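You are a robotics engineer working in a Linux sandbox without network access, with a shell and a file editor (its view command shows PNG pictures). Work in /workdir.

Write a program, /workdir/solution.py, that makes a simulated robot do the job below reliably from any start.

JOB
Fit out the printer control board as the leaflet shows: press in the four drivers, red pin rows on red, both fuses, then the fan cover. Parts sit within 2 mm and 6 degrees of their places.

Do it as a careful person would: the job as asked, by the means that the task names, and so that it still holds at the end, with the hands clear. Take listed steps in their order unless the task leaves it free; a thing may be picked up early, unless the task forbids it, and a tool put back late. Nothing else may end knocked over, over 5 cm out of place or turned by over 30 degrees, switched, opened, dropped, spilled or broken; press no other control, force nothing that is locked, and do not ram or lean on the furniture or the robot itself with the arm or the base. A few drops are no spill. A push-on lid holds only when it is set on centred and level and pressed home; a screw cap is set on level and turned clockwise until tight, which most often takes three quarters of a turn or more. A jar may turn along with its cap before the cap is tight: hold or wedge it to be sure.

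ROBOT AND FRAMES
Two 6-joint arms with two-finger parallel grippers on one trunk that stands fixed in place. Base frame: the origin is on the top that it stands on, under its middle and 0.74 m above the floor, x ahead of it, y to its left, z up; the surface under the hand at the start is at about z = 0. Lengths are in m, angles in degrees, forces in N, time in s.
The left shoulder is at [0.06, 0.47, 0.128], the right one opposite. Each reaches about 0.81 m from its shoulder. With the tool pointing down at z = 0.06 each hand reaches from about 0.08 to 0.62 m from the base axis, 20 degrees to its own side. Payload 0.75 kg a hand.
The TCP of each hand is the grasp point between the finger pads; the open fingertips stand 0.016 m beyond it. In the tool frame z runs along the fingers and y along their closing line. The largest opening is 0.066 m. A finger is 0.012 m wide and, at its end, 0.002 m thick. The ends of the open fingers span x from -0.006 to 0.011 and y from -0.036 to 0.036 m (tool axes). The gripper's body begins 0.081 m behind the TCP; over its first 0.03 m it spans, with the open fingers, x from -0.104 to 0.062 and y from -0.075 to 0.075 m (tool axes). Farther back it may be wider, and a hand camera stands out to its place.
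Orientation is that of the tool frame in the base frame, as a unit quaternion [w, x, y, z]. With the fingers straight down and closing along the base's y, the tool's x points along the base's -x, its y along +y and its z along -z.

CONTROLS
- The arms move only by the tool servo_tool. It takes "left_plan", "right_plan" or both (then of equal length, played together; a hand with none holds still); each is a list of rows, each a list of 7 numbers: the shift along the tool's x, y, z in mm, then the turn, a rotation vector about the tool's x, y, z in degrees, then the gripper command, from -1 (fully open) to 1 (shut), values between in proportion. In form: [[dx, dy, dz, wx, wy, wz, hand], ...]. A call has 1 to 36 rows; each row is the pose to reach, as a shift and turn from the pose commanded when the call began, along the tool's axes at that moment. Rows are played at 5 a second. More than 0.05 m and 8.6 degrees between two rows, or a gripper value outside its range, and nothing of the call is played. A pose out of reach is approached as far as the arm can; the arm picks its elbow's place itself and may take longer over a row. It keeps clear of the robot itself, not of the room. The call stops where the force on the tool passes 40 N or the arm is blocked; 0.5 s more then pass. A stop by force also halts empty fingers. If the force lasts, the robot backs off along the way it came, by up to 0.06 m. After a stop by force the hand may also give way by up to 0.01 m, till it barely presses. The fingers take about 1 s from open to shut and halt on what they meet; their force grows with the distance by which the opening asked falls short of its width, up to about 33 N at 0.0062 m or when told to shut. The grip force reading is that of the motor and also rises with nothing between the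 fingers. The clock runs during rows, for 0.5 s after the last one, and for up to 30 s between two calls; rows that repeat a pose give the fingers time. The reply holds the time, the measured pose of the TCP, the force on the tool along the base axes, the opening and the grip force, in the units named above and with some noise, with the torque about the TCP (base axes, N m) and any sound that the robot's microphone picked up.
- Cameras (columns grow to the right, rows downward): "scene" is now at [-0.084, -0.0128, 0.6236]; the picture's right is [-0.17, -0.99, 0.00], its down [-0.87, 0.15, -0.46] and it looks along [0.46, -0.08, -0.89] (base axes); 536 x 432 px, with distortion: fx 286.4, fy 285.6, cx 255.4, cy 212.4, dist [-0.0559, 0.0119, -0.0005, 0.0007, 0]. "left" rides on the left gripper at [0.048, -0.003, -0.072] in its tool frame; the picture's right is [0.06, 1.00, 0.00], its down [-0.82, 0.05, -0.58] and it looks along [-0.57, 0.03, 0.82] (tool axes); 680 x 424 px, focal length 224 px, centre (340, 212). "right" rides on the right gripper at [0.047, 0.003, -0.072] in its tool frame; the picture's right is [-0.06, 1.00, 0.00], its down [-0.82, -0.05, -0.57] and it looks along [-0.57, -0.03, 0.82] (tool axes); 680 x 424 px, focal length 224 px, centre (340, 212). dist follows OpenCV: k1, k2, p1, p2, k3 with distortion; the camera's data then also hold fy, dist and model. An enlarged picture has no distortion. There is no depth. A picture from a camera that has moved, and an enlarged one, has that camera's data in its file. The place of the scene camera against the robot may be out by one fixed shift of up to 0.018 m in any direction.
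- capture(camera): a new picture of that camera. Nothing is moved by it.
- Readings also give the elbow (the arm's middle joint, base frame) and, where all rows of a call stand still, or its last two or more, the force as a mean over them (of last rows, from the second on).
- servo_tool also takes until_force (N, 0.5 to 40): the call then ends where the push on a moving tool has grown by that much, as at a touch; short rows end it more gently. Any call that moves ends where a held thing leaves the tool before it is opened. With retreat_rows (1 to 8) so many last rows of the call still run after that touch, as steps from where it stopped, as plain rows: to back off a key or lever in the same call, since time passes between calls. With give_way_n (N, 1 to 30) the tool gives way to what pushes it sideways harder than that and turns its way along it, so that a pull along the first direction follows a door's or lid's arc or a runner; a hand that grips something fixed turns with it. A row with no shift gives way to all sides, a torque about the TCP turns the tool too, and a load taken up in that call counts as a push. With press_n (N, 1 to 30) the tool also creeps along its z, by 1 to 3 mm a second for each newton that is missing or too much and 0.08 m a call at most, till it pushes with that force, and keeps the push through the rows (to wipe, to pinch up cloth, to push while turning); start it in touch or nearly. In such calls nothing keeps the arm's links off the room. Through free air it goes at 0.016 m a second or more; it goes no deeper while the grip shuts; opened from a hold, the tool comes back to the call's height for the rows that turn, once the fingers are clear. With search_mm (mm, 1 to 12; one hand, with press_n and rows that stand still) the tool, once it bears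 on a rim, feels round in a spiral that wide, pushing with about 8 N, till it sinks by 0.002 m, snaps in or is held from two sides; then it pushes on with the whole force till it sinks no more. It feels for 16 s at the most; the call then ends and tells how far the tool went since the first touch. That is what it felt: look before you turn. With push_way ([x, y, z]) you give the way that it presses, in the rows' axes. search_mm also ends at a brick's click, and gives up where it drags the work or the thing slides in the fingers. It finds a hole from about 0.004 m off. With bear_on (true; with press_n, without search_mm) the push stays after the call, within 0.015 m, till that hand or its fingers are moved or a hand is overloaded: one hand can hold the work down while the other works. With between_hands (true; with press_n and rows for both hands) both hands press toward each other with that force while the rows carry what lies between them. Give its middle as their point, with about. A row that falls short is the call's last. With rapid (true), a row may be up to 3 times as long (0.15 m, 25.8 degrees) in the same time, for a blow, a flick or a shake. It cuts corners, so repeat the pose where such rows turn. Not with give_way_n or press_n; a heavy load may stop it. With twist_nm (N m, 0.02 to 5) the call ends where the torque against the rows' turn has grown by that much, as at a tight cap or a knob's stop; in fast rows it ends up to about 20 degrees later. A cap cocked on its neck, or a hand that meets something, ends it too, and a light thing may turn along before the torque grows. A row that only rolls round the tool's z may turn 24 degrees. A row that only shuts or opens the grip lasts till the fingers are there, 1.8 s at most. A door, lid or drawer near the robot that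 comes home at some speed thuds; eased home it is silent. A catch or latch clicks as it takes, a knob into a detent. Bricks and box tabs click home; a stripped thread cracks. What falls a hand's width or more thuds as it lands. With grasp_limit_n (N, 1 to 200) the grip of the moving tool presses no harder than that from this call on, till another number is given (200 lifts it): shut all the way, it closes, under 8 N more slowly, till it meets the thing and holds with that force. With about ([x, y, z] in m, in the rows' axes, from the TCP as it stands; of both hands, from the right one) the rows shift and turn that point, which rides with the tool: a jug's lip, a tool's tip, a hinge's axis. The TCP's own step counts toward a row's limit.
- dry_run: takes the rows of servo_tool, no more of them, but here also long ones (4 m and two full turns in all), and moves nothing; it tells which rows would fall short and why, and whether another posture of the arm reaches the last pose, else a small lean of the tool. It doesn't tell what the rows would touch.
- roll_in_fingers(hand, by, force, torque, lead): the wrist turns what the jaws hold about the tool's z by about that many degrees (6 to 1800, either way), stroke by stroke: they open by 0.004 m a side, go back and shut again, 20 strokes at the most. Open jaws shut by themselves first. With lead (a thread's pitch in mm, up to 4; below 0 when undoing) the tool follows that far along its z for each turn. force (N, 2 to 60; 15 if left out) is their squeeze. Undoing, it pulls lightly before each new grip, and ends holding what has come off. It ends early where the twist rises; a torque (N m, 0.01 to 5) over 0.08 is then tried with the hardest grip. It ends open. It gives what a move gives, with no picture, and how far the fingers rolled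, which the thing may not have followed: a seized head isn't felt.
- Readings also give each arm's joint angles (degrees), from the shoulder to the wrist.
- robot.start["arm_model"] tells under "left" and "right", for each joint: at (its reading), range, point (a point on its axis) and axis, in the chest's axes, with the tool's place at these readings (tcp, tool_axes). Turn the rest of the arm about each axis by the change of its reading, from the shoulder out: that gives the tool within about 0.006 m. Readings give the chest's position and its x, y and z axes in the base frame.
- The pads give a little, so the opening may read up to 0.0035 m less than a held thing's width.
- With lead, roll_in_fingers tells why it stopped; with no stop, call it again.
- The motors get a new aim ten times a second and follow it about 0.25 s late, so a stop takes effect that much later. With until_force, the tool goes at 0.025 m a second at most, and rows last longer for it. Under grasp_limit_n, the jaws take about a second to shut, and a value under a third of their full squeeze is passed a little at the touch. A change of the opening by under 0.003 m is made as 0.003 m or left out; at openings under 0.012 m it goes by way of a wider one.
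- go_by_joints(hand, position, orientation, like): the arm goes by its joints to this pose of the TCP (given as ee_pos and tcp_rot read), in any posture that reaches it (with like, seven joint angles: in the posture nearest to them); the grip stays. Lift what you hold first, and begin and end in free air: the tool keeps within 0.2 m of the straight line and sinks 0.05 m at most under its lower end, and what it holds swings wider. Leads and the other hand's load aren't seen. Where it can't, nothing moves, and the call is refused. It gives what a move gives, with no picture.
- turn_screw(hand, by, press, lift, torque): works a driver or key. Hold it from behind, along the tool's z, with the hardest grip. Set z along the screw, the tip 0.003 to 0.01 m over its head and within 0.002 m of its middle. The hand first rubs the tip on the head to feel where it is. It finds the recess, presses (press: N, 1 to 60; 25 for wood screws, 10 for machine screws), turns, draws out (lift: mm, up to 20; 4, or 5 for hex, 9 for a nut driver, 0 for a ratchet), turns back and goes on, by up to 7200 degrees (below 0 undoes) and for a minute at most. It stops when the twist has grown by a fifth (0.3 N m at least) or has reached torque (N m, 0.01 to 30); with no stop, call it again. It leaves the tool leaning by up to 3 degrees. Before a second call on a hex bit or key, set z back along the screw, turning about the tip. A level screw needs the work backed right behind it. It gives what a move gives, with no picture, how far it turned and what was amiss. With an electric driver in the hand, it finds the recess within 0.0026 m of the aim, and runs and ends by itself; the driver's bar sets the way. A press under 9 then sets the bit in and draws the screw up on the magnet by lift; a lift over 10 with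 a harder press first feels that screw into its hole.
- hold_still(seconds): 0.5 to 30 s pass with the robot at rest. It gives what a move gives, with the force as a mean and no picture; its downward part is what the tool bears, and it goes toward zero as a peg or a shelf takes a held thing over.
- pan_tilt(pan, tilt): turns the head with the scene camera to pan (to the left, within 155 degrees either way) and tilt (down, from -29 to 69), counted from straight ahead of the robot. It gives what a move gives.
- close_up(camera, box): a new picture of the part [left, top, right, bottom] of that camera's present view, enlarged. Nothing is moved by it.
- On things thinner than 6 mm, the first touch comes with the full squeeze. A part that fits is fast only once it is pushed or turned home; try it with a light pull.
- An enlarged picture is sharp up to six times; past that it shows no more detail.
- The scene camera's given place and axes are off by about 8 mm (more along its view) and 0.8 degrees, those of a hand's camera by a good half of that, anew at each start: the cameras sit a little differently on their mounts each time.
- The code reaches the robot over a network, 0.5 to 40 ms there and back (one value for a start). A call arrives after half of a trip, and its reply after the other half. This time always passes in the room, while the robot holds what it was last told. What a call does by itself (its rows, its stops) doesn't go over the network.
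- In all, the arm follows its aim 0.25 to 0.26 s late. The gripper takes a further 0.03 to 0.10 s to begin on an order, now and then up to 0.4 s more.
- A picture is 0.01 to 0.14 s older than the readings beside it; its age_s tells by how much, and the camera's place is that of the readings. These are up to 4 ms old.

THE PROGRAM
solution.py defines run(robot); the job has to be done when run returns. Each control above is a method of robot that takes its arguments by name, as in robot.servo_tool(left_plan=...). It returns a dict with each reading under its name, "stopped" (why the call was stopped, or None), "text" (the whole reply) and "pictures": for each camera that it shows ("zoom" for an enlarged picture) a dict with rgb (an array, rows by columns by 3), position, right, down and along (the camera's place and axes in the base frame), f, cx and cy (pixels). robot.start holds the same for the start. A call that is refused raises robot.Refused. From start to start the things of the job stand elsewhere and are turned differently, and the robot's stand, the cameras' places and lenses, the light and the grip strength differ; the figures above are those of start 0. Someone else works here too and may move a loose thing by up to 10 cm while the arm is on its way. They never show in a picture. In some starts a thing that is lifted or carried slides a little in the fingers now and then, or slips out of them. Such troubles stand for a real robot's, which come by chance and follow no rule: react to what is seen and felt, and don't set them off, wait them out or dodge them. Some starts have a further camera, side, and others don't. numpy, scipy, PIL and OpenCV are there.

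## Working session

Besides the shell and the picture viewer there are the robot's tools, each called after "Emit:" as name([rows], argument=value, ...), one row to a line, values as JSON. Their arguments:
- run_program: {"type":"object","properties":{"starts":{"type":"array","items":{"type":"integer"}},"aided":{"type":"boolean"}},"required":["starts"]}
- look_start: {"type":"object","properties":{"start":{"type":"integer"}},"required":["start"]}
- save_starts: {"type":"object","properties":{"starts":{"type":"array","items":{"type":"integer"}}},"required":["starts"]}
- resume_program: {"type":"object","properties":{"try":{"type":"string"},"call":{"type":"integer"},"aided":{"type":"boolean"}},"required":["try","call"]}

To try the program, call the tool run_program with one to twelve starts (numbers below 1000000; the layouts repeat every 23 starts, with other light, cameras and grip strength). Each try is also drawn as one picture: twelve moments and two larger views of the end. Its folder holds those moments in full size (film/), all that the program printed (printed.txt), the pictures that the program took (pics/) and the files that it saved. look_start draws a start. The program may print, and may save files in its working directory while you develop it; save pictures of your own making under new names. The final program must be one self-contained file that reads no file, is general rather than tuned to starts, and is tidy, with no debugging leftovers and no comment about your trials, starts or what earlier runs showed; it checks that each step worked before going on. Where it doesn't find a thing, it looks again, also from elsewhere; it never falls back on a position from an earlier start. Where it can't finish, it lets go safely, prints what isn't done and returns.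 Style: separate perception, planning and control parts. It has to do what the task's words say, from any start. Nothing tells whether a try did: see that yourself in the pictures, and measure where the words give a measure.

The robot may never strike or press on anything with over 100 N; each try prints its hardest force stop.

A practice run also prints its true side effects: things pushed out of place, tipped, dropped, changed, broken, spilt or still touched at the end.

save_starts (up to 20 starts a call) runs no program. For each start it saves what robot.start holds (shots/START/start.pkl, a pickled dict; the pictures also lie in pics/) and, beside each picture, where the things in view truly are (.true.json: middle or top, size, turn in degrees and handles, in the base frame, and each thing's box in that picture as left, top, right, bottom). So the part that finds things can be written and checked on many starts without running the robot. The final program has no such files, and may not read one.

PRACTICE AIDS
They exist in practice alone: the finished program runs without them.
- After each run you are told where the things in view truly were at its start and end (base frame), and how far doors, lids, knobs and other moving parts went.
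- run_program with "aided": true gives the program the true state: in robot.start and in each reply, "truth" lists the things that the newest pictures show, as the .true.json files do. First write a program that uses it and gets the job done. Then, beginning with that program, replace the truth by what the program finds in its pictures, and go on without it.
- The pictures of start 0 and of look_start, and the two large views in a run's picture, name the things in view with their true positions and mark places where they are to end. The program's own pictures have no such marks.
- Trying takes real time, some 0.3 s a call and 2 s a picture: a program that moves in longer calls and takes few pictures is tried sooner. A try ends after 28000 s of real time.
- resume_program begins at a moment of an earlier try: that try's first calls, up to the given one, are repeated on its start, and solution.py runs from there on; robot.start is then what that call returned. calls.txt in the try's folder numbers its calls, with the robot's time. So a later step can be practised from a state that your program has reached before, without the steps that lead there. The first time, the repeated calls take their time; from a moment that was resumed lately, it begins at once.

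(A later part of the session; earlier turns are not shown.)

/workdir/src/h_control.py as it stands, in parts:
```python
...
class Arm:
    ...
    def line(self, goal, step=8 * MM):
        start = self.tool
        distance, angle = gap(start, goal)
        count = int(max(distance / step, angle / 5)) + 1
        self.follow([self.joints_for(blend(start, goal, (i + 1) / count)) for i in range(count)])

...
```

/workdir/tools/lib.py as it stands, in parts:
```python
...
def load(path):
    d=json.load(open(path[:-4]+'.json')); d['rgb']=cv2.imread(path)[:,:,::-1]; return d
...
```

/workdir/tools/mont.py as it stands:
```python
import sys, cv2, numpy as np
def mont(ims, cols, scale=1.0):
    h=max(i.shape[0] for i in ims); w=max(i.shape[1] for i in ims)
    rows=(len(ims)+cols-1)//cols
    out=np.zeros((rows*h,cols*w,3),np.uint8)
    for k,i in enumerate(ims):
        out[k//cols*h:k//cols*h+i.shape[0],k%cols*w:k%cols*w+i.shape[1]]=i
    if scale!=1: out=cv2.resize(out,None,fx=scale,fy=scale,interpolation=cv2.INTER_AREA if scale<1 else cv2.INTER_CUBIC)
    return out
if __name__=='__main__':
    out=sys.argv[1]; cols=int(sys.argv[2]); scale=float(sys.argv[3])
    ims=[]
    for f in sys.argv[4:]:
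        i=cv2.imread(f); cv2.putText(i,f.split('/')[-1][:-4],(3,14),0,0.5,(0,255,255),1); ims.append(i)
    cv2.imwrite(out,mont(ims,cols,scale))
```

```bash
cd /workdir; cat src/f_planning.py src/h_control.py
```

```text
# ======================================================================================
# Planning: grasps, the moves that bring a part to its seat, and ways through the air
# ======================================================================================

FINGER = np.array([(16, -2.5, 9.4, 2), (8, -6, 11, 4), (-24, -8, 18, 17.5), (-78, -14, 25, 24)])   # z, x range, thickness
BODY = np.array([point for xs, ys, zs in (
    ((-20, 5, 30), range(-75, 76, 15), (-81, -106)),                    # rail
    ((-104, -83, -62, -41), range(-30, 31, 20), (-96, -144)),           # housing
    ((46, 62), (-22, 0, 22), (-70, -98)),                               # camera
    ((-45, 0, 45), (-45, -22, 0, 22, 45), (-130, -165, -200)),          # wrist
) for point in itertools.product(xs, ys, zs)]) * MM
SPARE = 11 * MM                                                         # opening beyond the width to be gripped
RISE = 45 * MM                                                          # from where a part or a seat is approached
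BEST_LEAN = turn(Y, 12)[:, 2]                                           # "down" in the tool frame when seating a part


def finger_points(opening, levels=(16, 12, 8, 3, -3, -10, -17, -24, -40, -58, -78)):
    points = []
    for z in levels:
        low, high, thick = (np.interp(-z, -FINGER[:, 0], FINGER[:, i]) for i in (1, 2, 3))
        points += [(x, side * (opening / MM / 2 + y), z)
                   for x in (low, (low + high) / 2, high) for y in (0, thick) for side in (-1, 1)]
    return np.array(points) * MM


def transform_all(frames, points):
    return points @ np.swapaxes(frames[..., :3, :3], -1, -2) + frames[..., None, :3, 3]


def clearances(relief, tools, opening):
    """For tool poses: how high the fingers stay over the things on the table, and the gripper's body over all."""
    fingers, body = transform_all(tools, finger_points(opening)), transform_all(tools, BODY)
    ground = relief.under(fingers, relief.fine)
    return (np.where(ground > 0, fingers[..., 2] - ground, 1.0).min(-1),
            (body[..., 2] - relief.under(body, relief.coarse)).min(-1))


def posture_costs(arm, relief, tools, opening):
    """How awkward these tool poses are for an arm: from 0 for easy to infinite."""
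    above = tools.copy()
    above[:, 2, 3] += RISE + 15 * MM
    (q, room), (high_q, high_room) = arm.reach(tools), arm.reach(above)
    room = np.minimum(room, high_room)
    usable = (room > 0.09) & (np.abs(q - high_q).max(1) < 0.9) & (np.abs(q[:, 3]) < 2.0) & (tools[:, 2, 2] < -0.52)
    fingers, body = clearances(relief, tools[usable], opening)
    costs = np.full(len(tools), np.inf)
    costs[usable] = np.where((body < 3 * MM) | (fingers < -10 * MM), np.inf,
                             np.maximum(1 - body / (15 * MM), 0) ** 2 + np.maximum(-fingers, 0) / (2 * MM)
                             + np.maximum(1 - room[usable] / 0.35, 0) ** 2 + 0.3 * (1 + tools[usable, 2, 2]))
    return costs


def floor_of(model, place):
    """The level plane under a part, in its own frame: normal and offset."""
    return (*place[2, :3], (model.shape.corners @ place[2, :3]).min() + 0.5 * MM)


SEAT_FLOOR = (0.0, 0.0, 1.0, 0.5 * MM)


class Grasps:
    """The ways to pinch a part by one grip: from all round the closing line, either way up."""

    def __init__(self, grip):
        self.grip, self.opening = grip, min(grip.width * MM + SPARE, 64 * MM)
        closing, across = (X, Y) if grip.axis == 0 else (Y, X)
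        self.rotations = np.array([axes_from(side * closing, -turn(closing, angle)[:, 2])
                                   for angle in range(0, 360, 4) for side in (-1, 1)])
        self.face = np.array([a * across + h * Z for a in np.linspace(*grip.across, 11)
                              for h in np.linspace(*grip.heights, 11)]) * MM

    def deepest(self, floors):
        """For each way, the tool's pose in the part's frame that covers most of the face and keeps the fingers
        above the floors; with the area (mm^2) covered."""
        middle, axes = self.face.mean(0), self.rotations
        sideways = np.linspace(-8, 8, 33)[:, None] * MM
        origins = middle - axes @ TIP + sideways[..., None] * axes[:, :, 0]
        corners = np.einsum("kij,pj->kpi", axes, np.vstack([finger_points(width, (16, 8))
                                                            for width in (self.opening, self.grip.width * MM)]))
        depth = np.full(origins.shape[:2], 7 * MM)
        for *normal, offset in [*floors, (*Z, self.grip.lowest * MM)]:
            slack = origins @ normal + (corners @ normal).min(1) - offset
            depth = np.minimum(depth, slack / np.maximum(-axes[:, :, 2] @ normal, 1e-3))
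        origins = origins + depth[..., None] * axes[:, :, 2]
        local = np.einsum("skpi,kij->skpj", self.face - origins[:, :, None], axes) / MM
        behind = 16 - local[..., 2]
        inside = np.minimum(behind, np.minimum(local[..., 0] + 1.5 + 0.15 * behind, 9.4 + 0.2 * behind - local[..., 0]))
        area = np.clip(inside + 0.5, 0, 1).mean(2) * np.ptp(self.grip.across) * np.ptp(self.grip.heights)
        best, ways = (area * (1 - 12 * np.abs(sideways))).argmax(0), np.arange(len(axes))
        tools = np.tile(np.eye(4), (len(axes), 1, 1))
        tools[:, :3, :3], tools[:, :3, 3] = axes, origins[best, ways]
        return tools, area[best, ways]


@dataclass
class Move:
    """One arm takes a thing by one way of one grip and sets it down at the end pose, which may be its seat."""
    arm: object
    thing: Thing
    grasps: Grasps
    way: int
    end: np.ndarray
    seating: bool
    cost: float
    held: np.ndarray = None     # the thing's pose in the tool frame, once it is taken
    imprint: Imprint = None

    @property
    def holding(self):
        return self.arm.command > 0.9 and self.arm.opening > max(self.grasps.grip.width - 5, 1) * MM

    def grasp(self):
        """The tool's pose in the part's frame, for where the part lies now."""
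        model = self.thing.model
        floors = [floor_of(model, self.thing.place), SEAT_FLOOR if self.seating else floor_of(model, self.end)]
        return self.grasps.deepest(floors)[0][self.way]


def free_spots(relief, count):
    """Well spread spots on the table with the most room around them."""
    room = cv2.distanceTransform((relief.heights == 0).astype(np.uint8), cv2.DIST_L2, 3) * MM
    spots = np.array([(x, y, 0) for x in np.arange(0.12, 0.44, 0.01) for y in np.arange(-0.38, 0.26, 0.01)])
    worth = np.minimum(relief.under(spots, room), 0.1)
    chosen = []
    while len(chosen) < count and worth.max() > 28 * MM:
        chosen.append((spots[worth.argmax()], worth.max()))
        worth[np.linalg.norm(spots - chosen[-1][0], axis=1) < 50 * MM] = 0
    return chosen


def stations(model, relief):
    """Where a part can be set down on the way: for each of its landings, its poses and their costs."""
    spots, groups = free_spots(relief, 16), []
    for rest in model.landings:
        places = np.array([model.resting(rest, yaw, spot) for spot, _ in spots for yaw in range(0, 360, 20)])
        costs = np.repeat([0.2 - 2 * room for _, room in spots], 18)
        if spots:
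            clear = relief.under(transform_all(places, model.shape.edge_points[::8]), relief.coarse).max(1) == 0
            if clear.any():
                groups.append((places[clear], costs[clear]))
    return groups


def plan_move(thing, arms, relief, seat=None, shun=None, failures=()):
    """The first of the cheapest moves that bring a thing to a seat, or None.

    Without a seat the aim is any station; shun then gives the added cost of its poses.
    Grasps like those of the failures, earlier moves from the same place, are avoided.
    """
    model = thing.model
    groups = [(thing.place[None], np.zeros(1))] + stations(model, relief)
    floors = [floor_of(model, places[0]) for places, _ in groups]
    if seat is not None:
        groups.append((np.array([seat @ pose(turn(Z, yaw)) for yaw in (0, 180)[:1 + model.symmetric]]), np.zeros(1)))
        floors.append(SEAT_FLOOR)
    options = []
    for rank, grasps in enumerate(map(Grasps, model.grips)):
        pairs = {}
        for a, b in itertools.combinations_with_replacement(range(len(groups)), 2):
            tools, area = grasps.deepest([floors[a], floors[b]])
            pairs[a, b] = pairs[b, a] = np.where(area > 7, 1 + rank + 8 / np.maximum(area, 1), np.inf)
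            if a == b:
                pairs[a] = tools
        for arm in arms:
            reach = [posture_costs(arm, relief, (places[:, None] @ pairs[a]).reshape(-1, 4, 4), grasps.opening)
                     .reshape(len(places), -1) + costs[:, None] for a, (places, costs) in enumerate(groups)]
            for failed in failures:
                if failed.grasps.grip == grasps.grip and np.linalg.norm(failed.thing.middle - thing.middle) < 5 * MM:
                    nearness = np.sum(pairs[0][:, :3, 2] * pairs[0][failed.way, :3, 2], axis=1) - 1
                    reach[0] += (1.5 if failed.arm is arm else 0.7) * np.exp(nearness / 0.03)
            if seat is not None:
                reach[-1] += 6 * (1 + pairs[len(groups) - 1][:, 2, :3] @ BEST_LEAN)
            options.append((arm, grasps, pairs, reach))
    ends = range(1, len(groups))
    to_go = {b: shun(groups[b][0]) if seat is None else np.full(len(groups[b][0]), 0 if b == ends[-1] else np.inf)
             for b in ends}
    for _ in range(2 if seat is not None else 0):
        for a in ends[:-1]:
            for _, _, pairs, reach in options:
                onward = np.min([pairs[a, b] + (reach[b] + to_go[b][:, None]).min(0) for b in ends], axis=0)
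                to_go[a] = np.minimum(to_go[a], (reach[a] + onward).min(1))
    moves = []
    for (arm, grasps, pairs, reach), b in itertools.product(options, ends):
        costs = reach[0] + pairs[0, b] + reach[b] + to_go[b][:, None]
        index, way = np.unravel_index(costs.argmin(), costs.shape)
        moves.append(Move(arm, thing, grasps, way, groups[b][0][index], seat is not None and b == ends[-1], costs.min()))
    best = min(moves, key=lambda move: move.cost, default=None)
    return best if best and np.isfinite(best.cost) else None


def plan_step(scene, arms, model, seat, failures):
    """The next move toward a seat: of a part of this model, or of another one that is in the way. None if none helps."""

    def cheapest(without):
        moves = [plan_move(thing, arms, scene.relief([thing, without]), seat, failures=failures)
                 for thing in scene.of(model)]
        return min(filter(None, moves), key=lambda move: move.cost, default=None)

    def distance(thing, point):
        return np.linalg.norm((apply(thing.place, thing.model.shape.edge_points) - point)[:, :2], axis=1).min()

    def aside(thing, points):
        return plan_move(thing, arms, scene.relief([thing]), failures=failures, shun=lambda places: sum(
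            4 * np.maximum(1 - np.linalg.norm(places[:, :3, 3] - point, axis=1) / 0.2, 0) for point in points))

    points = [seat[:3, 3]] + [thing.middle for thing in scene.of(model)]
    others = sorted((thing for thing in scene.loose if thing.model is not model),
                    key=lambda thing: min(distance(thing, point) for point in points))
    for thing in others:
        if distance(thing, points[0]) < 30 * MM and thing.corners[:, 2].max() > seat[2, 3]:
            return aside(thing, points)
    move = cheapest(None)
    for thing in others[:2] if move is None or move.cost > 7 else []:
        freed = cheapest(thing)
        clearing = aside(thing, points) if freed else None
        if clearing and (move is None or clearing.cost + freed.cost < move.cost):
            return clearing
    return move


def plan_press(arms, relief, seat, top):
    """The arm and the tool pose with which the shut fingertips best bear on the top of a seated part."""
    tools = np.array([seat @ pointing_down([0, 0, top], yaw) @ pose(None, -TIP) for yaw in (0, 180)])
    costs = np.array([posture_costs(arm, relief, tools, 0.0) + 5 * np.linalg.norm(seat[:3, 3] - arm.kinematics.shoulder)
                      for arm in arms])
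    if not np.isfinite(costs.min()):
        raise Interrupted("a seat is out of reach")
    arm, tool = np.unravel_index(costs.argmin(), costs.shape)
    return arms[arm], tools[tool]


def plan_way(arm, relief, goal, carried=None):
    """Joint targets that take the hand through free air to a tool pose, as low as is safe; or None.

    carried are points of a held thing in the tool frame.
    """
    points = np.vstack([finger_points(max(arm.opening, 0)), BODY] + ([] if carried is None else [carried]))

    def room(q):
        spots = apply(arm.kinematics.forward(q + arm.offsets), points)
        return (spots[:, 2] - relief.under(spots, relief.coarse)).min()

    def lifted(tool, rise):
        q, reach = arm.reach(shifted(tool, Z * max(rise - tool[2, 3], 0)))
        return q if reach > 0.02 else None

    first, last = arm.q, arm.joints_for(goal)
    needed = min(20 * MM, room(first) - 2 * MM, room(last) - 2 * MM)
    allowed = max(arm.overhang(first), arm.overhang(last), 0) + 8 * MM
    home = arm.joints_for(pointing_down([0.26, arm.outward * 0.22, 0.22]))
    for detour, height in itertools.product(([], [home]), (0, 0.08, 0.11, 0.14, 0.18, 0.23)):
        corners = [q for q in (first, lifted(arm.tool, height), *detour, lifted(goal, height), last) if q is not None]
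        legs = [np.linspace(a, b, int(np.abs(b - a).max() / 0.04) + 2) for a, b in zip(corners, corners[1:])]
        if all(room(q) > needed and arm.overhang(q) < allowed for leg in legs for q in leg):
            return corners[1:]
    return None


# ======================================================================================
# Control: moves of a soft arm with friction in its joints
# ======================================================================================

def quaternion(frame):
    return np.roll(Rotation.from_matrix(frame[:3, :3]).as_quat(), 1).tolist()


class Arm:
    """One arm and its gripper. Poses are true ones: the joint readings with their calibrated offsets."""

    STIFFNESS = np.array([43.0, 265.0, 227.0, 14.0, 37.0, 10.0])      # N m per radian
    JITTER = np.radians([0.06, 0.10, 0.15, 0.09, 0.15, 0.13])         # scatter of a joint after a move
    SHOULDER = np.array([0, 1, 0, 0, 0, 0])
    WIDEST = 66 * MM

    def __init__(self, robot, side):
        self.robot, self.side = robot, side
        self.outward = 1 if side == "left" else -1
        self.kinematics = Kinematics(robot.start["arm_model"][side], np.array(robot.start["chest position"]))
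        self.offsets = np.zeros(6)
        self.bias = np.zeros((2, 6))
        self.elbow_room = 0.075       # how far outward of the shoulder the upper arm may lean
        self.command = -1.0
        self.aim = None
        self.take(robot.start)

    def take(self, reply):
        """Keeps the readings of a reply."""
        self.reply = reply
        w, x, y, z = reply[self.side + "_tcp_rot"]
        self.read_tool = pose(Rotation.from_quat([x, y, z, w]).as_matrix(), reply[self.side + "_ee_pos"])
        self.q = self.kinematics.refine(self.kinematics.from_reading(reply[self.side + "_joint angles"]),
                                        self.read_tool)
        self.opening = reply[self.side + "_opening"]
        self.force = np.array(reply[self.side + "_wrist_force"])

    @property
    def tool(self):
        return self.kinematics.forward(self.q + self.offsets)

    def overhang(self, q):
        """How much farther outward than is safe the top of the upper arm leans."""
        return self.outward * self.kinematics.upper * np.sin(q[..., 1]) * np.sin(q[..., 0]) - self.elbow_room

    def reach(self, tools):
        """Joint angles for tool poses and the room (radians) left to the joints' limits and to the wall."""
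        q, room = self.kinematics.solve(tools)
        return q - self.offsets, np.minimum(room, 0.1 - 6 * self.overhang(q))

    def joints_for(self, tool):
        q, room = self.kinematics.solve(tool)
        if room < -0.04:
            raise Interrupted("a pose is out of reach")
        return q - self.offsets

    def lag(self, q, directions):
        """How far each joint comes to rest from its aim after moving in a direction (0: at ease, mid-band)."""
        tool, points, axes = self.kinematics.chain(q)
        load = sum(np.sum(np.cross(point - points, -weight * Z) * axes, 1) * (np.arange(6) < joints)
                   for point, weight, joints in ((points[2], 8.6, 2), (points[3], 8.2, 3), (tool[:3, 3], 4.2, 6)))
        middle = np.array([0.02, 0.15, 0.32, -0.02, 0.05, 0.0]) + load * [0, 0.16, 0, 0.5, 0.2, 0]
        half = np.array([0.17, 0.77, 0.50, 0.21, 0.32, 0.16]) + np.abs(load) * [0, 0.06, 0, 0, 0, 0]
        learnt = np.where(directions > 0, self.bias[0], np.where(directions < 0, self.bias[1], self.bias.mean(0)))
        return np.radians(middle - directions * half) + learnt

    def learn(self, target, directions):
        """Slowly adapts the friction model to joints that came to rest near a target."""
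        miss = np.clip(self.q - target, -0.004, 0.004)
        self.bias = np.clip(self.bias + 0.08 * miss * [directions > 0, directions < 0], -0.012, 0.012)

    def synchronise(self):
        """Makes the commanded pose known again. The hand has to be in free air."""
        aim = self.q - self.lag(self.q, np.zeros(6))
        tool = self.kinematics.forward(aim)
        self.take(self.robot.go_by_joints(hand=self.side, position=tool[:3, 3].tolist(), orientation=quaternion(tool),
                                          like=self.kinematics.to_reading(aim)))
        self.aim = aim

    def servo(self, rows):
        self.take(self.robot.servo_tool(**{self.side + "_plan": rows}))
        return self.reply["stopped"]

    def play(self, aims):
        """Sends joint aims as rows, with rows put in between where they lie too far apart."""
        if self.aim is None:
            self.synchronise()
        dense = [self.aim]
        for aim in aims:
            speeds = [self.kinematics.jacobian(q) @ (aim - dense[-1]) for q in np.linspace(dense[-1], aim, 5)]
            distance, angle = np.linalg.norm(np.reshape(speeds, (5, 2, 3)), axis=2).max(0)
            count = int(max(distance / 0.04, angle / 0.13, np.abs(aim - dense[-1]).max() / 0.16)) + 1
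            dense += list(np.linspace(dense[-1], aim, count + 1)[1:])
        for first in range(1, len(dense), 36):
            origin = inverse(self.kinematics.forward(self.aim))
            steps = [origin @ self.kinematics.forward(aim) for aim in dense[first:first + 36]]
            stopped = self.servo([[*(step[:3, 3] / MM).tolist(), *np.degrees(rotvec(step)).tolist(), self.command]
                                  for step in steps])
            self.aim = dense[first + len(steps) - 1]
            if stopped:
                self.recover()
                raise Interrupted(f"the {self.side} arm stopped: {stopped}")

    def recover(self):
        """After a stop, rises clear of what was touched."""
        up = self.read_tool[2, :3]
        for _ in range(3):
            height = self.read_tool[2, 3]
            self.servo([[*(up * rise).tolist(), 0, 0, 0, self.command] for rise in (10, 20, 35, 50)])
            if self.read_tool[2, 3] > height + 15 * MM:
                break
        self.aim = None
        self.synchronise()

    def follow(self, targets):
        """Goes through joint targets, with each joint's aim led by its friction."""
        aims, resting, directions = [], self.q, np.zeros(6)
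        for target in targets:
            driven = np.abs(target - resting) > 0.7 * self.JITTER
            directions = np.where(driven, np.sign(target - resting), directions)
            if not aims:
                aims.append(resting - self.lag(resting, 0.8 * directions))
            resting = np.where(driven, target, resting)
            aims.append(resting - self.lag(resting, directions))
        self.play(aims + aims[-1:])
        self.learn(resting, directions)

    def line(self, goal, step=8 * MM):
        start = self.tool
        distance, angle = gap(start, goal)
        count = int(max(distance / step, angle / 5)) + 1
        self.follow([self.joints_for(blend(start, goal, (i + 1) / count)) for i in range(count)])

    def swung(self, q, point, height):
        """These joint angles with the shoulder turned so that a point of the tool is at a height."""
        for _ in range(2):
            spot = apply(self.kinematics.forward(q + self.offsets), point)
            q = q + self.SHOULDER * (spot[2] - height) / np.linalg.norm((spot - self.kinematics.shoulder)[:2])
        return q

    def nudge(self, target, extra=0.0):
        """Drives only the joints whose target differs from their angle; the rest are left at ease."""
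        directions = np.sign(target - self.q)
        self.play([target - self.lag(target, directions) + directions * extra])

    def hover(self, goal, point, rise, step=8 * MM):
        """Goes straight to where a swing of the shoulder alone lowers a point of the tool by rise to the goal."""
        q = self.swung(self.joints_for(goal), point, apply(goal, point)[2] + rise)
        self.line(self.kinematics.forward(q + self.offsets), step)

    def line_up(self, goal, point, tolerance, turn_tolerance=0.6, tries=7):
        """From a hover, nudges as few joints as will do until that swing would meet the goal. Returns the miss.

        Every move scatters a little, while a joint that is left at ease stays where it is.
        """
        wanted = apply(goal, point)
        weights = 1 / np.array([tolerance] * 3 + [math.radians(turn_tolerance)] * 3)
        extra = -0.6 * self.JITTER
        for remaining in range(tries, -1, -1):
            tool, points, axes = self.kinematics.chain(self.swung(self.q, point, wanted[2]) + self.offsets)
            spot = apply(tool, point)
            miss = weights * np.concatenate([wanted - spot, rotvec(goal @ inverse(tool))])
            if max(np.linalg.norm(miss[:3]), np.abs(miss[3:]).max()) < 1 or not remaining:
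                return float(np.linalg.norm(wanted - spot))
            jacobian = weights[:, None] * np.vstack([np.cross(axes, spot - points).T, axes.T])
            scatter = np.sum((jacobian * self.JITTER) ** 2, axis=0) * (1 - self.SHOULDER)
            choices = []
            for chosen in list(itertools.product((0, 1), repeat=5))[1:]:
                used = np.insert(chosen, 1, 1)
                change = np.linalg.lstsq(jacobian * used, miss, rcond=1e-6)[0] * used
                choices.append((np.sum((jacobian @ change - miss) ** 2) + 0.4 * scatter @ used, change))
            before = self.q
            target = before + min(choices, key=lambda choice: choice[0])[1] * (1 - self.SHOULDER)
            if apply(self.kinematics.forward(target + self.offsets), point)[2] < wanted[2] + 0.5 * MM:
                target = self.swung(target, point, wanted[2] + 2 * MM)
            self.nudge(target, extra)
            stuck = np.abs(self.q - before) < 0.4 * np.abs(target - before)
            extra = np.where(stuck, extra + 0.5 * self.JITTER, -0.6 * self.JITTER)

    def sink(self, point, height):
        """Lowers a point of the tool to a height with the shoulder alone."""
        target = self.swung(self.q, point, height)
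        if target[1] > self.q[1]:
            aim = target - self.lag(target, self.SHOULDER)
            start = aim - (target - self.q)
            self.play([start, (start + aim) / 2, aim] if target[1] - self.q[1] > 0.008 else [aim])

    def height(self, point):
        return apply(self.tool, point)[2]

    def feel_down(self, point, height, step=2 * MM, patience=2.5 * MM):
        """Sinks a point toward a height, with the shoulder alone, till it lags by so much."""
        q, level = self.q, self.height(point)
        while level > height and self.height(point) < level + patience:
            level = max(level - step, height)
            target = self.swung(q, point, level)
            self.play([target - self.lag(target, self.SHOULDER)])

    def relax(self):
        """Puts each joint's aim where the joint neither creeps nor is easily jogged."""
        self.play([self.q - self.lag(self.q, np.zeros(6))])

    def grip(self, opening):
        """Opens the fingers to a width; 0 shuts them with the full squeeze."""
        self.relax()
        self.command = float(np.clip(1 - 2 * opening / self.WIDEST, -1, 1))
        self.play([self.aim, self.aim])

    def lean(self, q, point, force, rows=1):
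        """Aims so that, resting at q, a point of the tool bears down with a force."""
        tool, points, axes = self.kinematics.chain(q + self.offsets)
        torques = np.cross(axes, apply(tool, point) - points) @ (-force * Z)
        aim = q + torques / self.STIFFNESS - self.lag(q, np.clip(torques / self.STIFFNESS / 0.004, -1, 1))
        self.play(list(np.linspace(self.aim, aim, rows + 1)[1:]))
```

View /workdir/runs/034_start0/film.png

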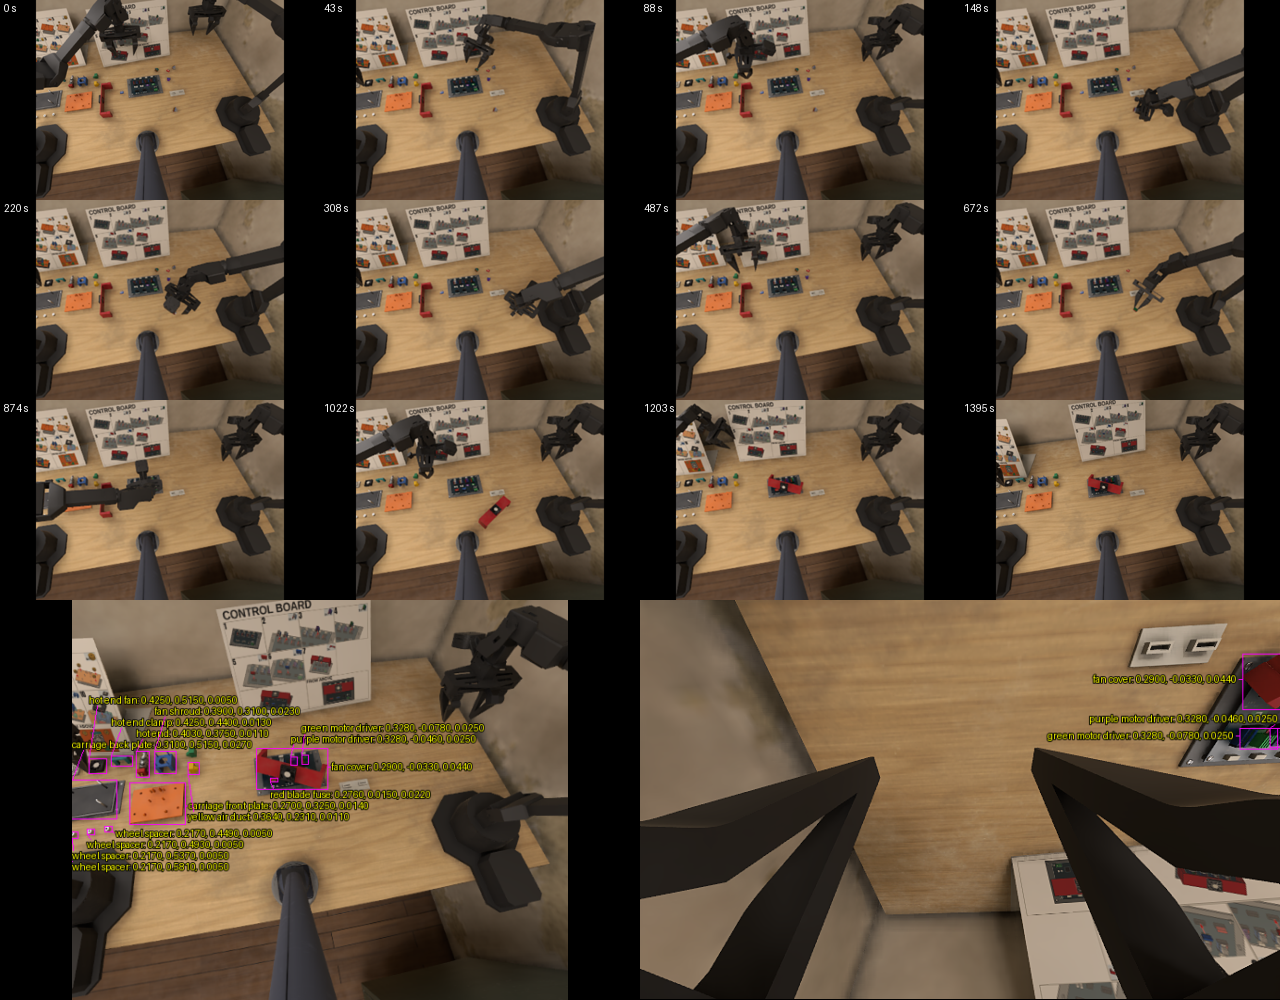

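```bash
cd /workdir; cat tools/lib.py; cat exp/common.py; cat exp/full.py; cat runs/034_start0/printed.txt | cut -c1-400 | tail -60
```

```text
import os,sys,glob,pickle
sys.path.insert(0,'/workdir/tools')
from mont import mont
for _f in sorted(glob.glob('/workdir/src/[a-y]_*.py')): exec(compile(open(_f).read(),_f,'exec'),globals())
exec(open('/workdir/exp/common.py').read(),globals())
import json
def load(path):
    d=json.load(open(path[:-4]+'.json')); d['rgb']=cv2.imread(path)[:,:,::-1]; return d
MODELS={m.name:m for _,m,_ in STEPS}
class FakeView(View):
    def __init__(s,e):
        s.e=e; s.picture=Picture(dict(rgb=cv2.imdecode(e['jpg'],1),f=e['f'],cx=e['centre'][0]+.5,cy=e['centre'][1]+.5),e['white'])
        s.eye=type('E',(),dict(mount=e['mount'])); s.screens=[(Shape(finger_blocks(e['opening'],0.5),20),np.eye(4))]
        for shp,T in e['held']: s.screens.append((([m.shape for m in MODELS.values() if m.shape.blocks.shape==shp]+[BOARD])[0],T))
    camera=property(lambda s:s.e['camera']); tool=property(lambda s:s.e['camera']@inverse(s.e['mount']))
    def enlarge(s,*a): return s.picture
def redo(e):
    un=lambda v: MODELS[v] if isinstance(v,str) else [un(x) for x in v] if isinstance(v,list) else v
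    v=FakeView(e); return v,globals()[e['name']](v,*[un(a) for a in e['args']],**e['kw'])
def logs(run): return pickle.load(open(glob.glob(f'/workdir/runs/{run}*/log.pkl')[0],'rb'))
def overlay(e,text=''):
    v=FakeView(e); r=e['result']; im=np.clip(v.picture.rgb[:,:,::-1]*170,0,255).astype(np.uint8).copy()
    if r is not None:
        sh,T=(MODELS[r[0]].shape,r[1]) if e['name']=='identify' else (BOARD,r) if e['name']=='sight_board' else (MODELS[e['args'][0]].shape,r)
        draw(sh,inverse(v.camera)@T,v.picture,im,hidden=v.hidden)
    return label(im,f"{text} {e['name'][:5]} t={e['t']:.0f}")
def load_scene(run):
    d=pickle.load(open(glob.glob(f'/workdir/runs/{run}*/scene.pkl')[0],'rb'))
    robot=type('R',(),dict(start=d['start'])); arms=[]
    for side,off,room in d['arms']:
        a=Arm(robot,side); a.offsets=off; a.elbow_room=room; arms.append(a)
    sc=Scene(d['board'],d['pillars']); sc.clutter=d['clutter'].astype(np.float32); sc.loose=[Thing(MODELS[n],p) for n,p in d['loose']]
    sc.seated=[Thing(MODELS[n],p) for n,p in d.get('seated',[])]
    return sc,arms


import pickle, time
np.set_printoptions(precision=2,suppress=True,linewidth=200)
down=pointing_down
def draw(shape,place,pic,im=None,col=(0,255,0),hidden=None):
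    if im is None: im=np.clip(pic.rgb[:,:,::-1]*170,0,255).astype(np.uint8).copy()
    e=visible_edges(shape,place,pic,hidden)
    if len(e.index):
        _,px,n=edge_lines(shape,place,pic,e.index)
        for p,nn in zip(px,n):
            t=np.array([nn[1],-nn[0]])*2
            cv2.line(im,tuple(((p-t)*16).astype(int)),tuple(((p+t)*16).astype(int)),col,1,cv2.LINE_AA,4)
    return im
def label(im,text):
    cv2.putText(im,text,(3,18),0,0.55,(0,255,255),2); return im
def show_relief(scene,name):
    h=scene.relief().heights[200:850,250:1150][::-1,::-1]
    im=cv2.applyColorMap(np.clip(h*4000,0,255).astype(np.uint8),cv2.COLORMAP_TURBO); im[h==0]=0
    for t in scene.loose:
        u=1149-(t.middle[1]+0.75)*1000; v=849-(t.middle[0]+0.25)*1000
        cv2.putText(im,t.model.name[:2]+t.model.name.split()[1][0].upper(),(int(u)+12,int(v)),0,0.5,(255,255,255),1)
    cv2.imwrite(name,im)
def tell(t): return f"{t.model.name[:2]}{t.model.name.split()[1][0].upper()}({t.middle[0]*1000:.0f},{t.middle[1]*1000:.0f},{t.middle[2]*1000:.1f};{math.degrees(math.atan2(t.place[1,0],t.place[0,0])):.0f},{angle_between(t.place[:3,2],Z):.0f})"
def tellm(m):
    if m is None: return 'no plan'
    g=m.grasp(); tl=lambda T: round(math.copysign(angle_between(T[:3,2],-Z),-T[2,0]))
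    return f"{m.arm.side} grip{m.grasps.grip.axis} tilt {tl(m.thing.place@g)}->{tl(m.end@g)} to {'SEAT' if m.seating else tell(Thing(m.thing.model,m.end))} cost {m.cost:.2f}"
LOG=[]
def _hook(name):
    real=globals()[name]
    def wrapped(view,*a,**k):
        shots=[]; enl=view.enlarge
        def keep(*x): shots.append(enl(*x)); return shots[-1]
        view.enlarge=keep
        try: r=real(view,*a,**k)
        finally: del view.enlarge
        p=shots[0]; plain=lambda v: v.name if isinstance(v,Model) else [plain(x) for x in v] if isinstance(v,list) else v
        LOG.append(dict(name=name,t=view.eye.arm.reply['t'],args=[plain(x) for x in a],kw=k,camera=view.camera,mount=view.eye.mount,opening=view.eye.arm.opening,white=view.eye.white,
            jpg=cv2.imencode('.png',np.round(p.rgb*view.eye.white).astype(np.uint8))[1],f=p.f,centre=p.centre,held=[(s.blocks.shape,T) for s,T in view.screens[1:]],
            result=(r.model.name,r.place) if isinstance(r,Thing) else (view.camera@r.place if isinstance(r,Fit) else r)))
        return r
    globals()[name]=wrapped
def hooks():
    for n in ('identify','track','sight_board'): _hook(n)
def dump(): pickle.dump(LOG,open('log.pkl','wb'))
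def note(*a): print(*[round(x,3) if isinstance(x,float) else x for x in a],file=open('notes.txt','a'))
def snap(j,arm,name,at=None,border=0.02):
    v=j.eyes[arm].look(); p=v.enlarge(at if at is not None else apply(v.tool,TIP),border)
    cv2.imwrite(name+'.png',label(np.clip(p.rgb[:,:,::-1]*170,0,255).astype(np.uint8).copy(),name))
def save_scene(j,name='scene.pkl'):
    sc=j.scene
    pickle.dump(dict(board=sc.board,pillars=sc.pillars,clutter=sc.clutter.astype(np.float16),loose=[(t.model.name,t.place) for t in sc.loose],seated=[(t.model.name,t.place) for t in sc.seated],
        arms=[(a.side,a.offsets,a.elbow_room) for a in j.arms],start={k:v for k,v in j.robot.start.items() if k!='pictures'}),open(name,'wb'))
def keep(view,shape,place,pic,name):
    t=view.eye.arm.reply['t']
    cv2.imwrite(f'{name}{t:04.0f}.jpg',label(draw(shape,place,pic,hidden=view.hidden),f'{name} {t:.0f}'))
_run=run
def run(robot):
    hooks()
    try: _run(robot)
    finally: dump()
Looking again: the right arm stopped: stopped in row 2 (right hand): the held thing left the tool; the commanded pose is now the measured one
Looking again: the right arm stopped: stopped in row 6 (right hand): the held thing left the tool; the commanded pose is now the measured one
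Looking again: the right arm stopped: stopped in row 25 (right hand): the held thing left the tool; the commanded pose is now the measured one
Looking again: the fan cover was not found
Looking again: the fan cover was not found
Not done: fan cover
```

```bash
cd /workdir; sed -n 975,1061p runs/034_start0/calls.txt | cut -c1-200
```

```text
975 1178.6 s close_up
976 1189.8 s servo_tool
977 1191.7 s servo_tool
978 1191.7 s capture
979 1191.7 s close_up
980 1202.8 s servo_tool
981 1204.5 s servo_tool
982 1204.5 s capture
983 1204.5 s close_up
984 1215.8 s servo_tool
985 1217.5 s servo_tool
986 1217.5 s capture
987 1217.5 s close_up
988 1228.6 s servo_tool
989 1230.3 s servo_tool
990 1230.3 s capture
991 1230.4 s close_up
992 1234.5 s servo_tool
993 1235.4 s servo_tool
994 1236.1 s servo_tool
995 1237.0 s servo_tool
996 1243.4 s servo_tool
997 1243.4 s capture
998 1245.6 s servo_tool
999 1245.6 s capture
1000 1249.6 s servo_tool
1001 1249.7 s capture
1002 1251.7 s servo_tool
1003 1251.7 s capture
1004 1254.3 s servo_tool
1005 1254.3 s capture
1006 1254.3 s close_up
1007 1259.3 s servo_tool
1008 1263.2 s servo_tool
1009 1263.2 s capture
1010 1265.4 s servo_tool
1011 1265.4 s capture
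1012 1267.7 s servo_tool
1013 1267.7 s capture
1014 1271.7 s servo_tool
1015 1271.7 s capture
1016 1273.7 s servo_tool
1017 1273.7 s capture
1018 1276.1 s servo_tool
1019 1276.1 s capture
1020 1280.0 s servo_tool
1021 1283.6 s servo_tool
1022 1283.6 s capture
1023 1283.6 s close_up
1024 1293.5 s servo_tool
1025 1293.5 s capture
1026 1293.5 s close_up
1027 1303.5 s servo_tool
1028 1307.4 s servo_tool
1029 1307.4 s capture
1030 1307.5 s close_up
1031 1314.8 s servo_tool
1032 1314.8 s capture
1033 1314.8 s close_up
1034 1322.2 s servo_tool
1035 1322.2 s capture
1036 1322.2 s close_up
1037 1329.5 s servo_tool
1038 1329.5 s capture
1039 1329.6 s close_up
1040 1336.5 s servo_tool
1041 1342.9 s servo_tool
1042 1342.9 s capture
1043 1342.9 s close_up
1044 1354.2 s servo_tool
1045 1355.9 s servo_tool
1046 1355.9 s capture
1047 1355.9 s close_up
1048 1363.9 s servo_tool
1049 1370.2 s servo_tool
1050 1370.2 s capture
1051 1370.3 s close_up
1052 1381.5 s servo_tool
1053 1383.2 s servo_tool
1054 1383.2 s capture
1055 1383.2 s close_up
1056 1387.3 s servo_tool
1057 1388.2 s servo_tool
1058 1388.9 s servo_tool
1059 1389.8 s servo_tool
1060 1393.8 s servo_tool
1061 1395.3 s servo_tool
```

```bash
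cd /workdir; ls shots | tr '\n' ' '; ls shots/0 shots/0/pics; python3 - <<'E'
import json,glob
d=json.load(open(glob.glob('shots/0/**/*scene*.true.json',recursive=True)[0]))
print(type(d)); 
for t in (d if isinstance(d,list) else d.get('things',d)): print(t)
E
```

```text
0 1 10 11 12 13 14 15 16 17 18 19 2 20 21 22 3 4 5 6 7 8 9 shots/0:
pics
start.pkl

shots/0/pics:
000_left.json
000_left.png
000_left.true.json
000_right.json
000_right.png
000_right.true.json
000_scene.json
000_scene.png
000_scene.true.json
<class 'dict'>
{'name': 'white motor driver', 'centre': [0.406, -0.221, 0.008], 'size': [0.015, 0.02, 0.022], 'yaw': -156.0, 'tilt': 105, 'foot_top_z': [-0.003, 0.018], 'box': [293, 141, 302, 151]}
{'name': 'white motor driver', 'centre': [0.138, -0.162, 0.008], 'size': [0.015, 0.02, 0.022], 'yaw': -119.0, 'tilt': 105, 'foot_top_z': [-0.003, 0.018], 'box': [295, 231, 307, 242]}
{'name': 'purple motor driver', 'centre': [0.329, -0.172, 0.008], 'size': [0.015, 0.02, 0.022], 'yaw': 161.0, 'tilt': 105, 'foot_top_z': [-0.003, 0.018], 'box': [283, 165, 291, 176]}
{'name': 'green motor driver', 'centre': [0.407, -0.117, 0.008], 'size': [0.015, 0.02, 0.022], 'yaw': -51.0, 'tilt': 105, 'foot_top_z': [-0.003, 0.018], 'box': [256, 147, 265, 156]}
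{'name': 'red blade fuse', 'centre': [0.395, -0.186, 0.002], 'size': [0.019, 0.005, 0.019], 'yaw': -135.0, 'tilt': 87, 'foot_top_z': [-0.001, 0.005], 'box': [281, 149, 290, 157]}
{'name': 'blue blade fuse', 'centre': [0.292, 0.098, 0.002], 'size': [0.019, 0.005, 0.019], 'yaw': -90.0, 'tilt': 87, 'foot_top_z': [-0.001, 0.005], 'box': [182, 196, 190, 203]}
{'name': 'fan cover', 'centre': [0.246, 0.178, 0.024], 'size': [0.179, 0.048, 0.058], 'yaw': 178.0, 'tilt': 90, 'foot_top_z': [0.0, 0.048], 'box': [136, 177, 166, 255]}
{'name': 'control board leaflet', 'centre': [0.598, -0.006, 0.133], 'size': [0.42, 0.193, 0.265], 'yaw': -86.0, 'tilt': 0, 'foot_top_z': [0.0, 0.265], 'box': [104, -3, 289, 146]}
{'name': 'yellow air duct', 'centre': [0.364, 0.231, 0.011], 'size': [0.026, 0.022, 0.022], 'yaw': -90.0, 'tilt': 0, 'foot_top_z': [0.0, 0.022], 'box': [125, 175, 137, 188]}
{'name': 'green air duct', 'centre': [0.42, 0.241, 0.011], 'size': [0.026, 0.022, 0.022], 'yaw': -90.0, 'tilt': 0, 'foot_top_z': [0.0, 0.022], 'box': [123, 158, 135, 170]}
{'name': 'fuse holder', 'centre': [0.235, -0.198, 0.006], 'size': [0.08, 0.032, 0.012], 'yaw': -90.0, 'tilt': 0, 'foot_top_z': [0.0, 0.012], 'box': [288, 193, 322, 209]}
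{'name': 'fan shroud', 'centre': [0.39, 0.31, 0.023], 'size': [0.045, 0.04, 0.046], 'yaw': -90.0, 'tilt': 0, 'foot_top_z': [0.0, 0.046], 'box': [89, 163, 112, 187]}
{'name': 'carriage front plate', 'centre': [0.27, 0.325, 0.014], 'size': [0.136, 0.098, 0.028], 'yaw': -90.0, 'tilt': 0, 'foot_top_z': [0.0, 0.028], 'box': [62, 197, 122, 242]}
{'name': 'hot end', 'centre': [0.403, 0.375, 0.011], 'size': [0.022, 0.083, 0.022], 'yaw': -90.0, 'tilt': 0, 'foot_top_z': [0.0, 0.022], 'box': [69, 163, 83, 191]}
```

```bash
cd /workdir; ls runs/034_start0/film; cat tools/mont.py; cat tools/show.py; cat build.sh
```

```text
00_0s.png
01_43s.png
02_88s.png
03_148s.png
04_220s.png
05_308s.png
06_487s.png
07_672s.png
08_874s.png
09_1022s.png
10_1203s.png
11_1395s.png
import sys, cv2, numpy as np
def mont(ims, cols, scale=1.0):
    h=max(i.shape[0] for i in ims); w=max(i.shape[1] for i in ims)
    rows=(len(ims)+cols-1)//cols
    out=np.zeros((rows*h,cols*w,3),np.uint8)
    for k,i in enumerate(ims):
        out[k//cols*h:k//cols*h+i.shape[0],k%cols*w:k%cols*w+i.shape[1]]=i
    if scale!=1: out=cv2.resize(out,None,fx=scale,fy=scale,interpolation=cv2.INTER_AREA if scale<1 else cv2.INTER_CUBIC)
    return out
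if __name__=='__main__':
    out=sys.argv[1]; cols=int(sys.argv[2]); scale=float(sys.argv[3])
    ims=[]
    for f in sys.argv[4:]:
        i=cv2.imread(f); cv2.putText(i,f.split('/')[-1][:-4],(3,14),0,0.5,(0,255,255),1); ims.append(i)
    cv2.imwrite(out,mont(ims,cols,scale))
exec(open('/workdir/tools/lib.py').read())
# show.py run selection [cols scale]  e.g. 026 "track -6:" ; extra png names may follow
run=sys.argv[1]; L=logs(run); name,sl=sys.argv[2].split()
idx=[i for i,e in enumerate(L) if name=='all' or e['name'].startswith(name) or (name=='fail' and e['result'] is None and e['name']!='identify')]
idx=eval(f'idx[{sl}]') if ':' in sl else [int(x) for x in sl.split(',')]
ims=[overlay(L[i],str(i)) for i in idx]+[cv2.imread(f) for f in sys.argv[5:]]
cv2.imwrite('v/a.png',mont(ims,int(sys.argv[3]),float(sys.argv[4])))
#!/bin/bash
cd /workdir
if [ $# -eq 0 ]; then cat src/[a-y]_*.py > solution.py; else cat src/[a-y]_*.py exp/common.py "$@" > solution.py; fi
python3 -m py_compile solution.py && wc -l solution.py
```

```bash
cd /workdir; python3 - <<'E'
import json,glob
for s in range(23):
    seen={}
    for f in glob.glob(f'shots/{s}/pics/*.true.json'):
        d=json.load(open(f))
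        for t in d['things']:
            if 'leaflet' in t['name'] or t['foot_top_z'][1]>0.062: seen[t['name']]=t
    print(s,[(n,t['centre'],t['size'],t['yaw']) for n,t in seen.items()])
E
python3 tools/mont.py v/a.png 2 1 runs/034_start0/film/{09_1022s,10_1203s}.png
```

```text
0 [('control board leaflet', [0.598, -0.006, 0.133], [0.42, 0.193, 0.265], -86.0)]
1 [('control board leaflet', [0.61, -0.036, 0.133], [0.42, 0.193, 0.265], -94.0)]
2 [('control board leaflet', [0.614, 0.029, 0.133], [0.42, 0.193, 0.265], -91.0)]
3 [('control board leaflet', [0.574, -0.142, 0.133], [0.42, 0.193, 0.265], -82.0)]
4 [('control board leaflet', [0.598, 0.057, 0.133], [0.42, 0.193, 0.265], -94.0)]
5 [('control board leaflet', [0.61, 0.004, 0.133], [0.42, 0.193, 0.265], -91.0)]
6 [('control board leaflet', [0.582, -0.043, 0.133], [0.42, 0.193, 0.265], -93.0)]
7 [('control board leaflet', [0.575, 0.08, 0.133], [0.42, 0.193, 0.265], -90.0)]
8 [('print head leaflet', [0.619, 0.465, 0.133], [0.42, 0.193, 0.265], -90.0)]
9 [('print head leaflet', [0.619, 0.415, 0.133], [0.42, 0.193, 0.265], -90.0)]
10 [('control board leaflet', [0.598, -0.04, 0.133], [0.42, 0.193, 0.265], -88.0)]
11 [('control board leaflet', [0.597, 0.115, 0.133], [0.42, 0.193, 0.265], -86.0)]
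12 [('control board leaflet', [0.612, -0.084, 0.133], [0.42, 0.193, 0.265], -90.0)]
13 [('control board leaflet', [0.623, -0.024, 0.133], [0.42, 0.193, 0.265], -91.0)]
14 [('control board leaflet', [0.608, -0.034, 0.133], [0.42, 0.193, 0.265], -88.0)]
15 [('control board leaflet', [0.578, -0.083, 0.133], [0.42, 0.193, 0.265], -87.0)]
16 [('control board leaflet', [0.622, 0.022, 0.133], [0.42, 0.193, 0.265], -88.0)]
17 [('control board leaflet', [0.602, -0.09, 0.133], [0.42, 0.193, 0.265], -83.0)]
18 [('control board leaflet', [0.615, -0.03, 0.133], [0.42, 0.193, 0.265], -89.0)]
19 [('control board leaflet', [0.619, -0.03, 0.133], [0.42, 0.193, 0.265], -90.0)]
20 [('print head leaflet', [0.619, 0.515, 0.133], [0.42, 0.193, 0.265], -90.0)]
21 [('control board leaflet', [0.572, 0.074, 0.133], [0.42, 0.193, 0.265], -93.0)]
22 [('control board leaflet', [0.571, -0.035, 0.133], [0.42, 0.193, 0.265], -81.0)]
```

View /workdir/v/a.png

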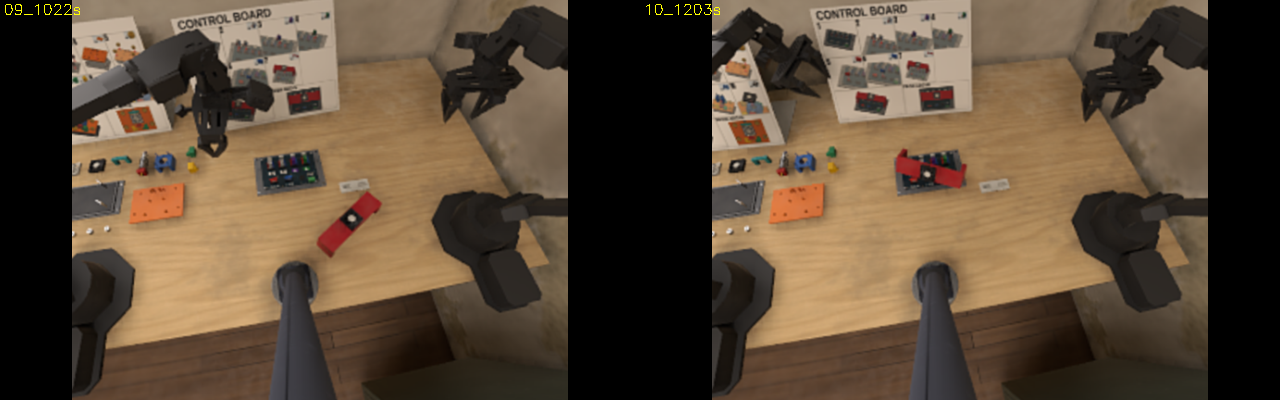

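```bash
cd /workdir; grep -n " 4[34][0-9]\.[0-9] s" runs/034_start0/calls.txt | tr '\n' ';' | cut -c1-1500; python3 tools/mont.py v/a.png 3 0.66 runs/034_start0/{take0442,take0512,take0767,seat0781,seat0805,take0987}.jpg
```

```text
372:372 436.9 s servo_tool;373:373 436.9 s capture;374:374 436.9 s close_up;375:375 437.9 s servo_tool;376:376 439.2 s servo_tool;377:377 441.1 s servo_tool;378:378 441.8 s servo_tool;379:379 442.5 s servo_tool;380:380 442.6 s capture;381:381 442.6 s close_up;382:382 443.4 s servo_tool;383:383 444.7 s servo_tool;384:384 445.8 s servo_tool;385:385 447.1 s servo_tool;386:386 447.9 s go_by_joints;387:387 448.6 s servo_tool;
```

View /workdir/v/a.png

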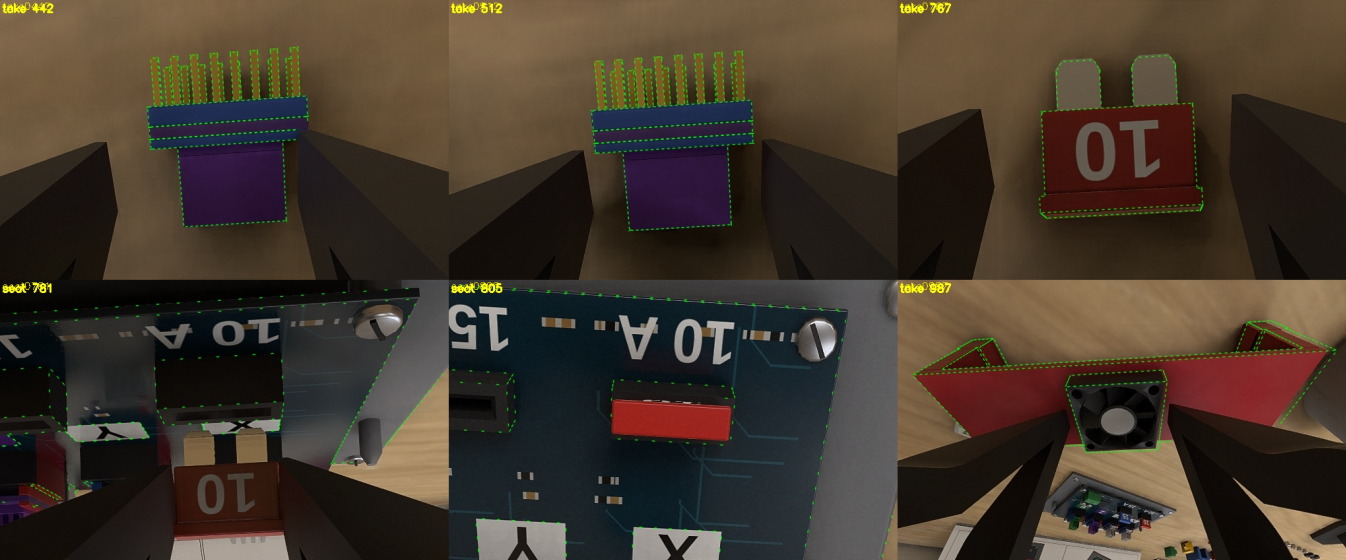

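```bash
cd /workdir; python3 - <<'E'
import json,cv2,numpy as np
for s in (15,16,17,21,22,3):
    d=json.load(open(f'shots/{s}/pics/000_scene.json')); t=[t for t in json.load(open(f'shots/{s}/pics/000_scene.true.json'))['things'] if 'leaflet' in t['name']]
    print(s,d['position'],[(x['box'],x['centre'],x['yaw']) for x in t])
s=16
d=json.load(open(f'shots/{s}/pics/000_scene.json')); t=[t for t in json.load(open(f'shots/{s}/pics/000_scene.true.json'))['things'] if 'leaflet' in t['name']][0]
im=cv2.resize(cv2.imread(f'shots/{s}/pics/000_scene.png'),None,fx=2,fy=2)
R=np.array([d['right'],d['down'],d['along']]); a=np.radians(t['yaw']); ex=np.array([np.cos(a),np.sin(a),0]); ey=np.array([-np.sin(a),np.cos(a),0])
def pr(p):
    c=R@(p-np.array(d['position'])); return tuple(int(v) for v in 2*(c[:2]/c[2]*d['f']+[d['cx'],d['cy']]))
c=np.array(t['centre'])*[1,1,0]
for run,col in ((0.193,(0,255,0)),(0.134,(0,0,255)),(0.09,(255,0,0))):
    for s_ in (-1,1):
        p0=c+s_*0.21*ex-0.0965*ey; cv2.line(im,pr(p0),pr(p0+run*ey+[0,0,0.265]),col,1)
cv2.imwrite('v/a.png',im)
E
```

```text
15 [-1.9702, -0.4601, 1.1198] [([393, 204, 449, 248], [0.578, -0.083, 0.133], -87.0)]
16 [-1.7718, 3.15, 1.5284] [([201, 35, 228, 67], [0.622, 0.022, 0.133], -88.0)]
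17 [-1.7313, -0.3971, 1.5073] [([394, 206, 459, 256], [0.602, -0.09, 0.133], -83.0)]
21 [-2.0281, -0.4856, 1.0358] [([366, 199, 419, 238], [0.572, 0.074, 0.133], -93.0)]
22 [-0.0731, -0.0148, 0.634] [([144, 86, 289, 204], [0.571, -0.035, 0.133], -81.0)]
3 [-0.083, 0.0007, 0.6236] [([224, 39, 371, 157], [0.574, -0.142, 0.133], -82.0)]
```

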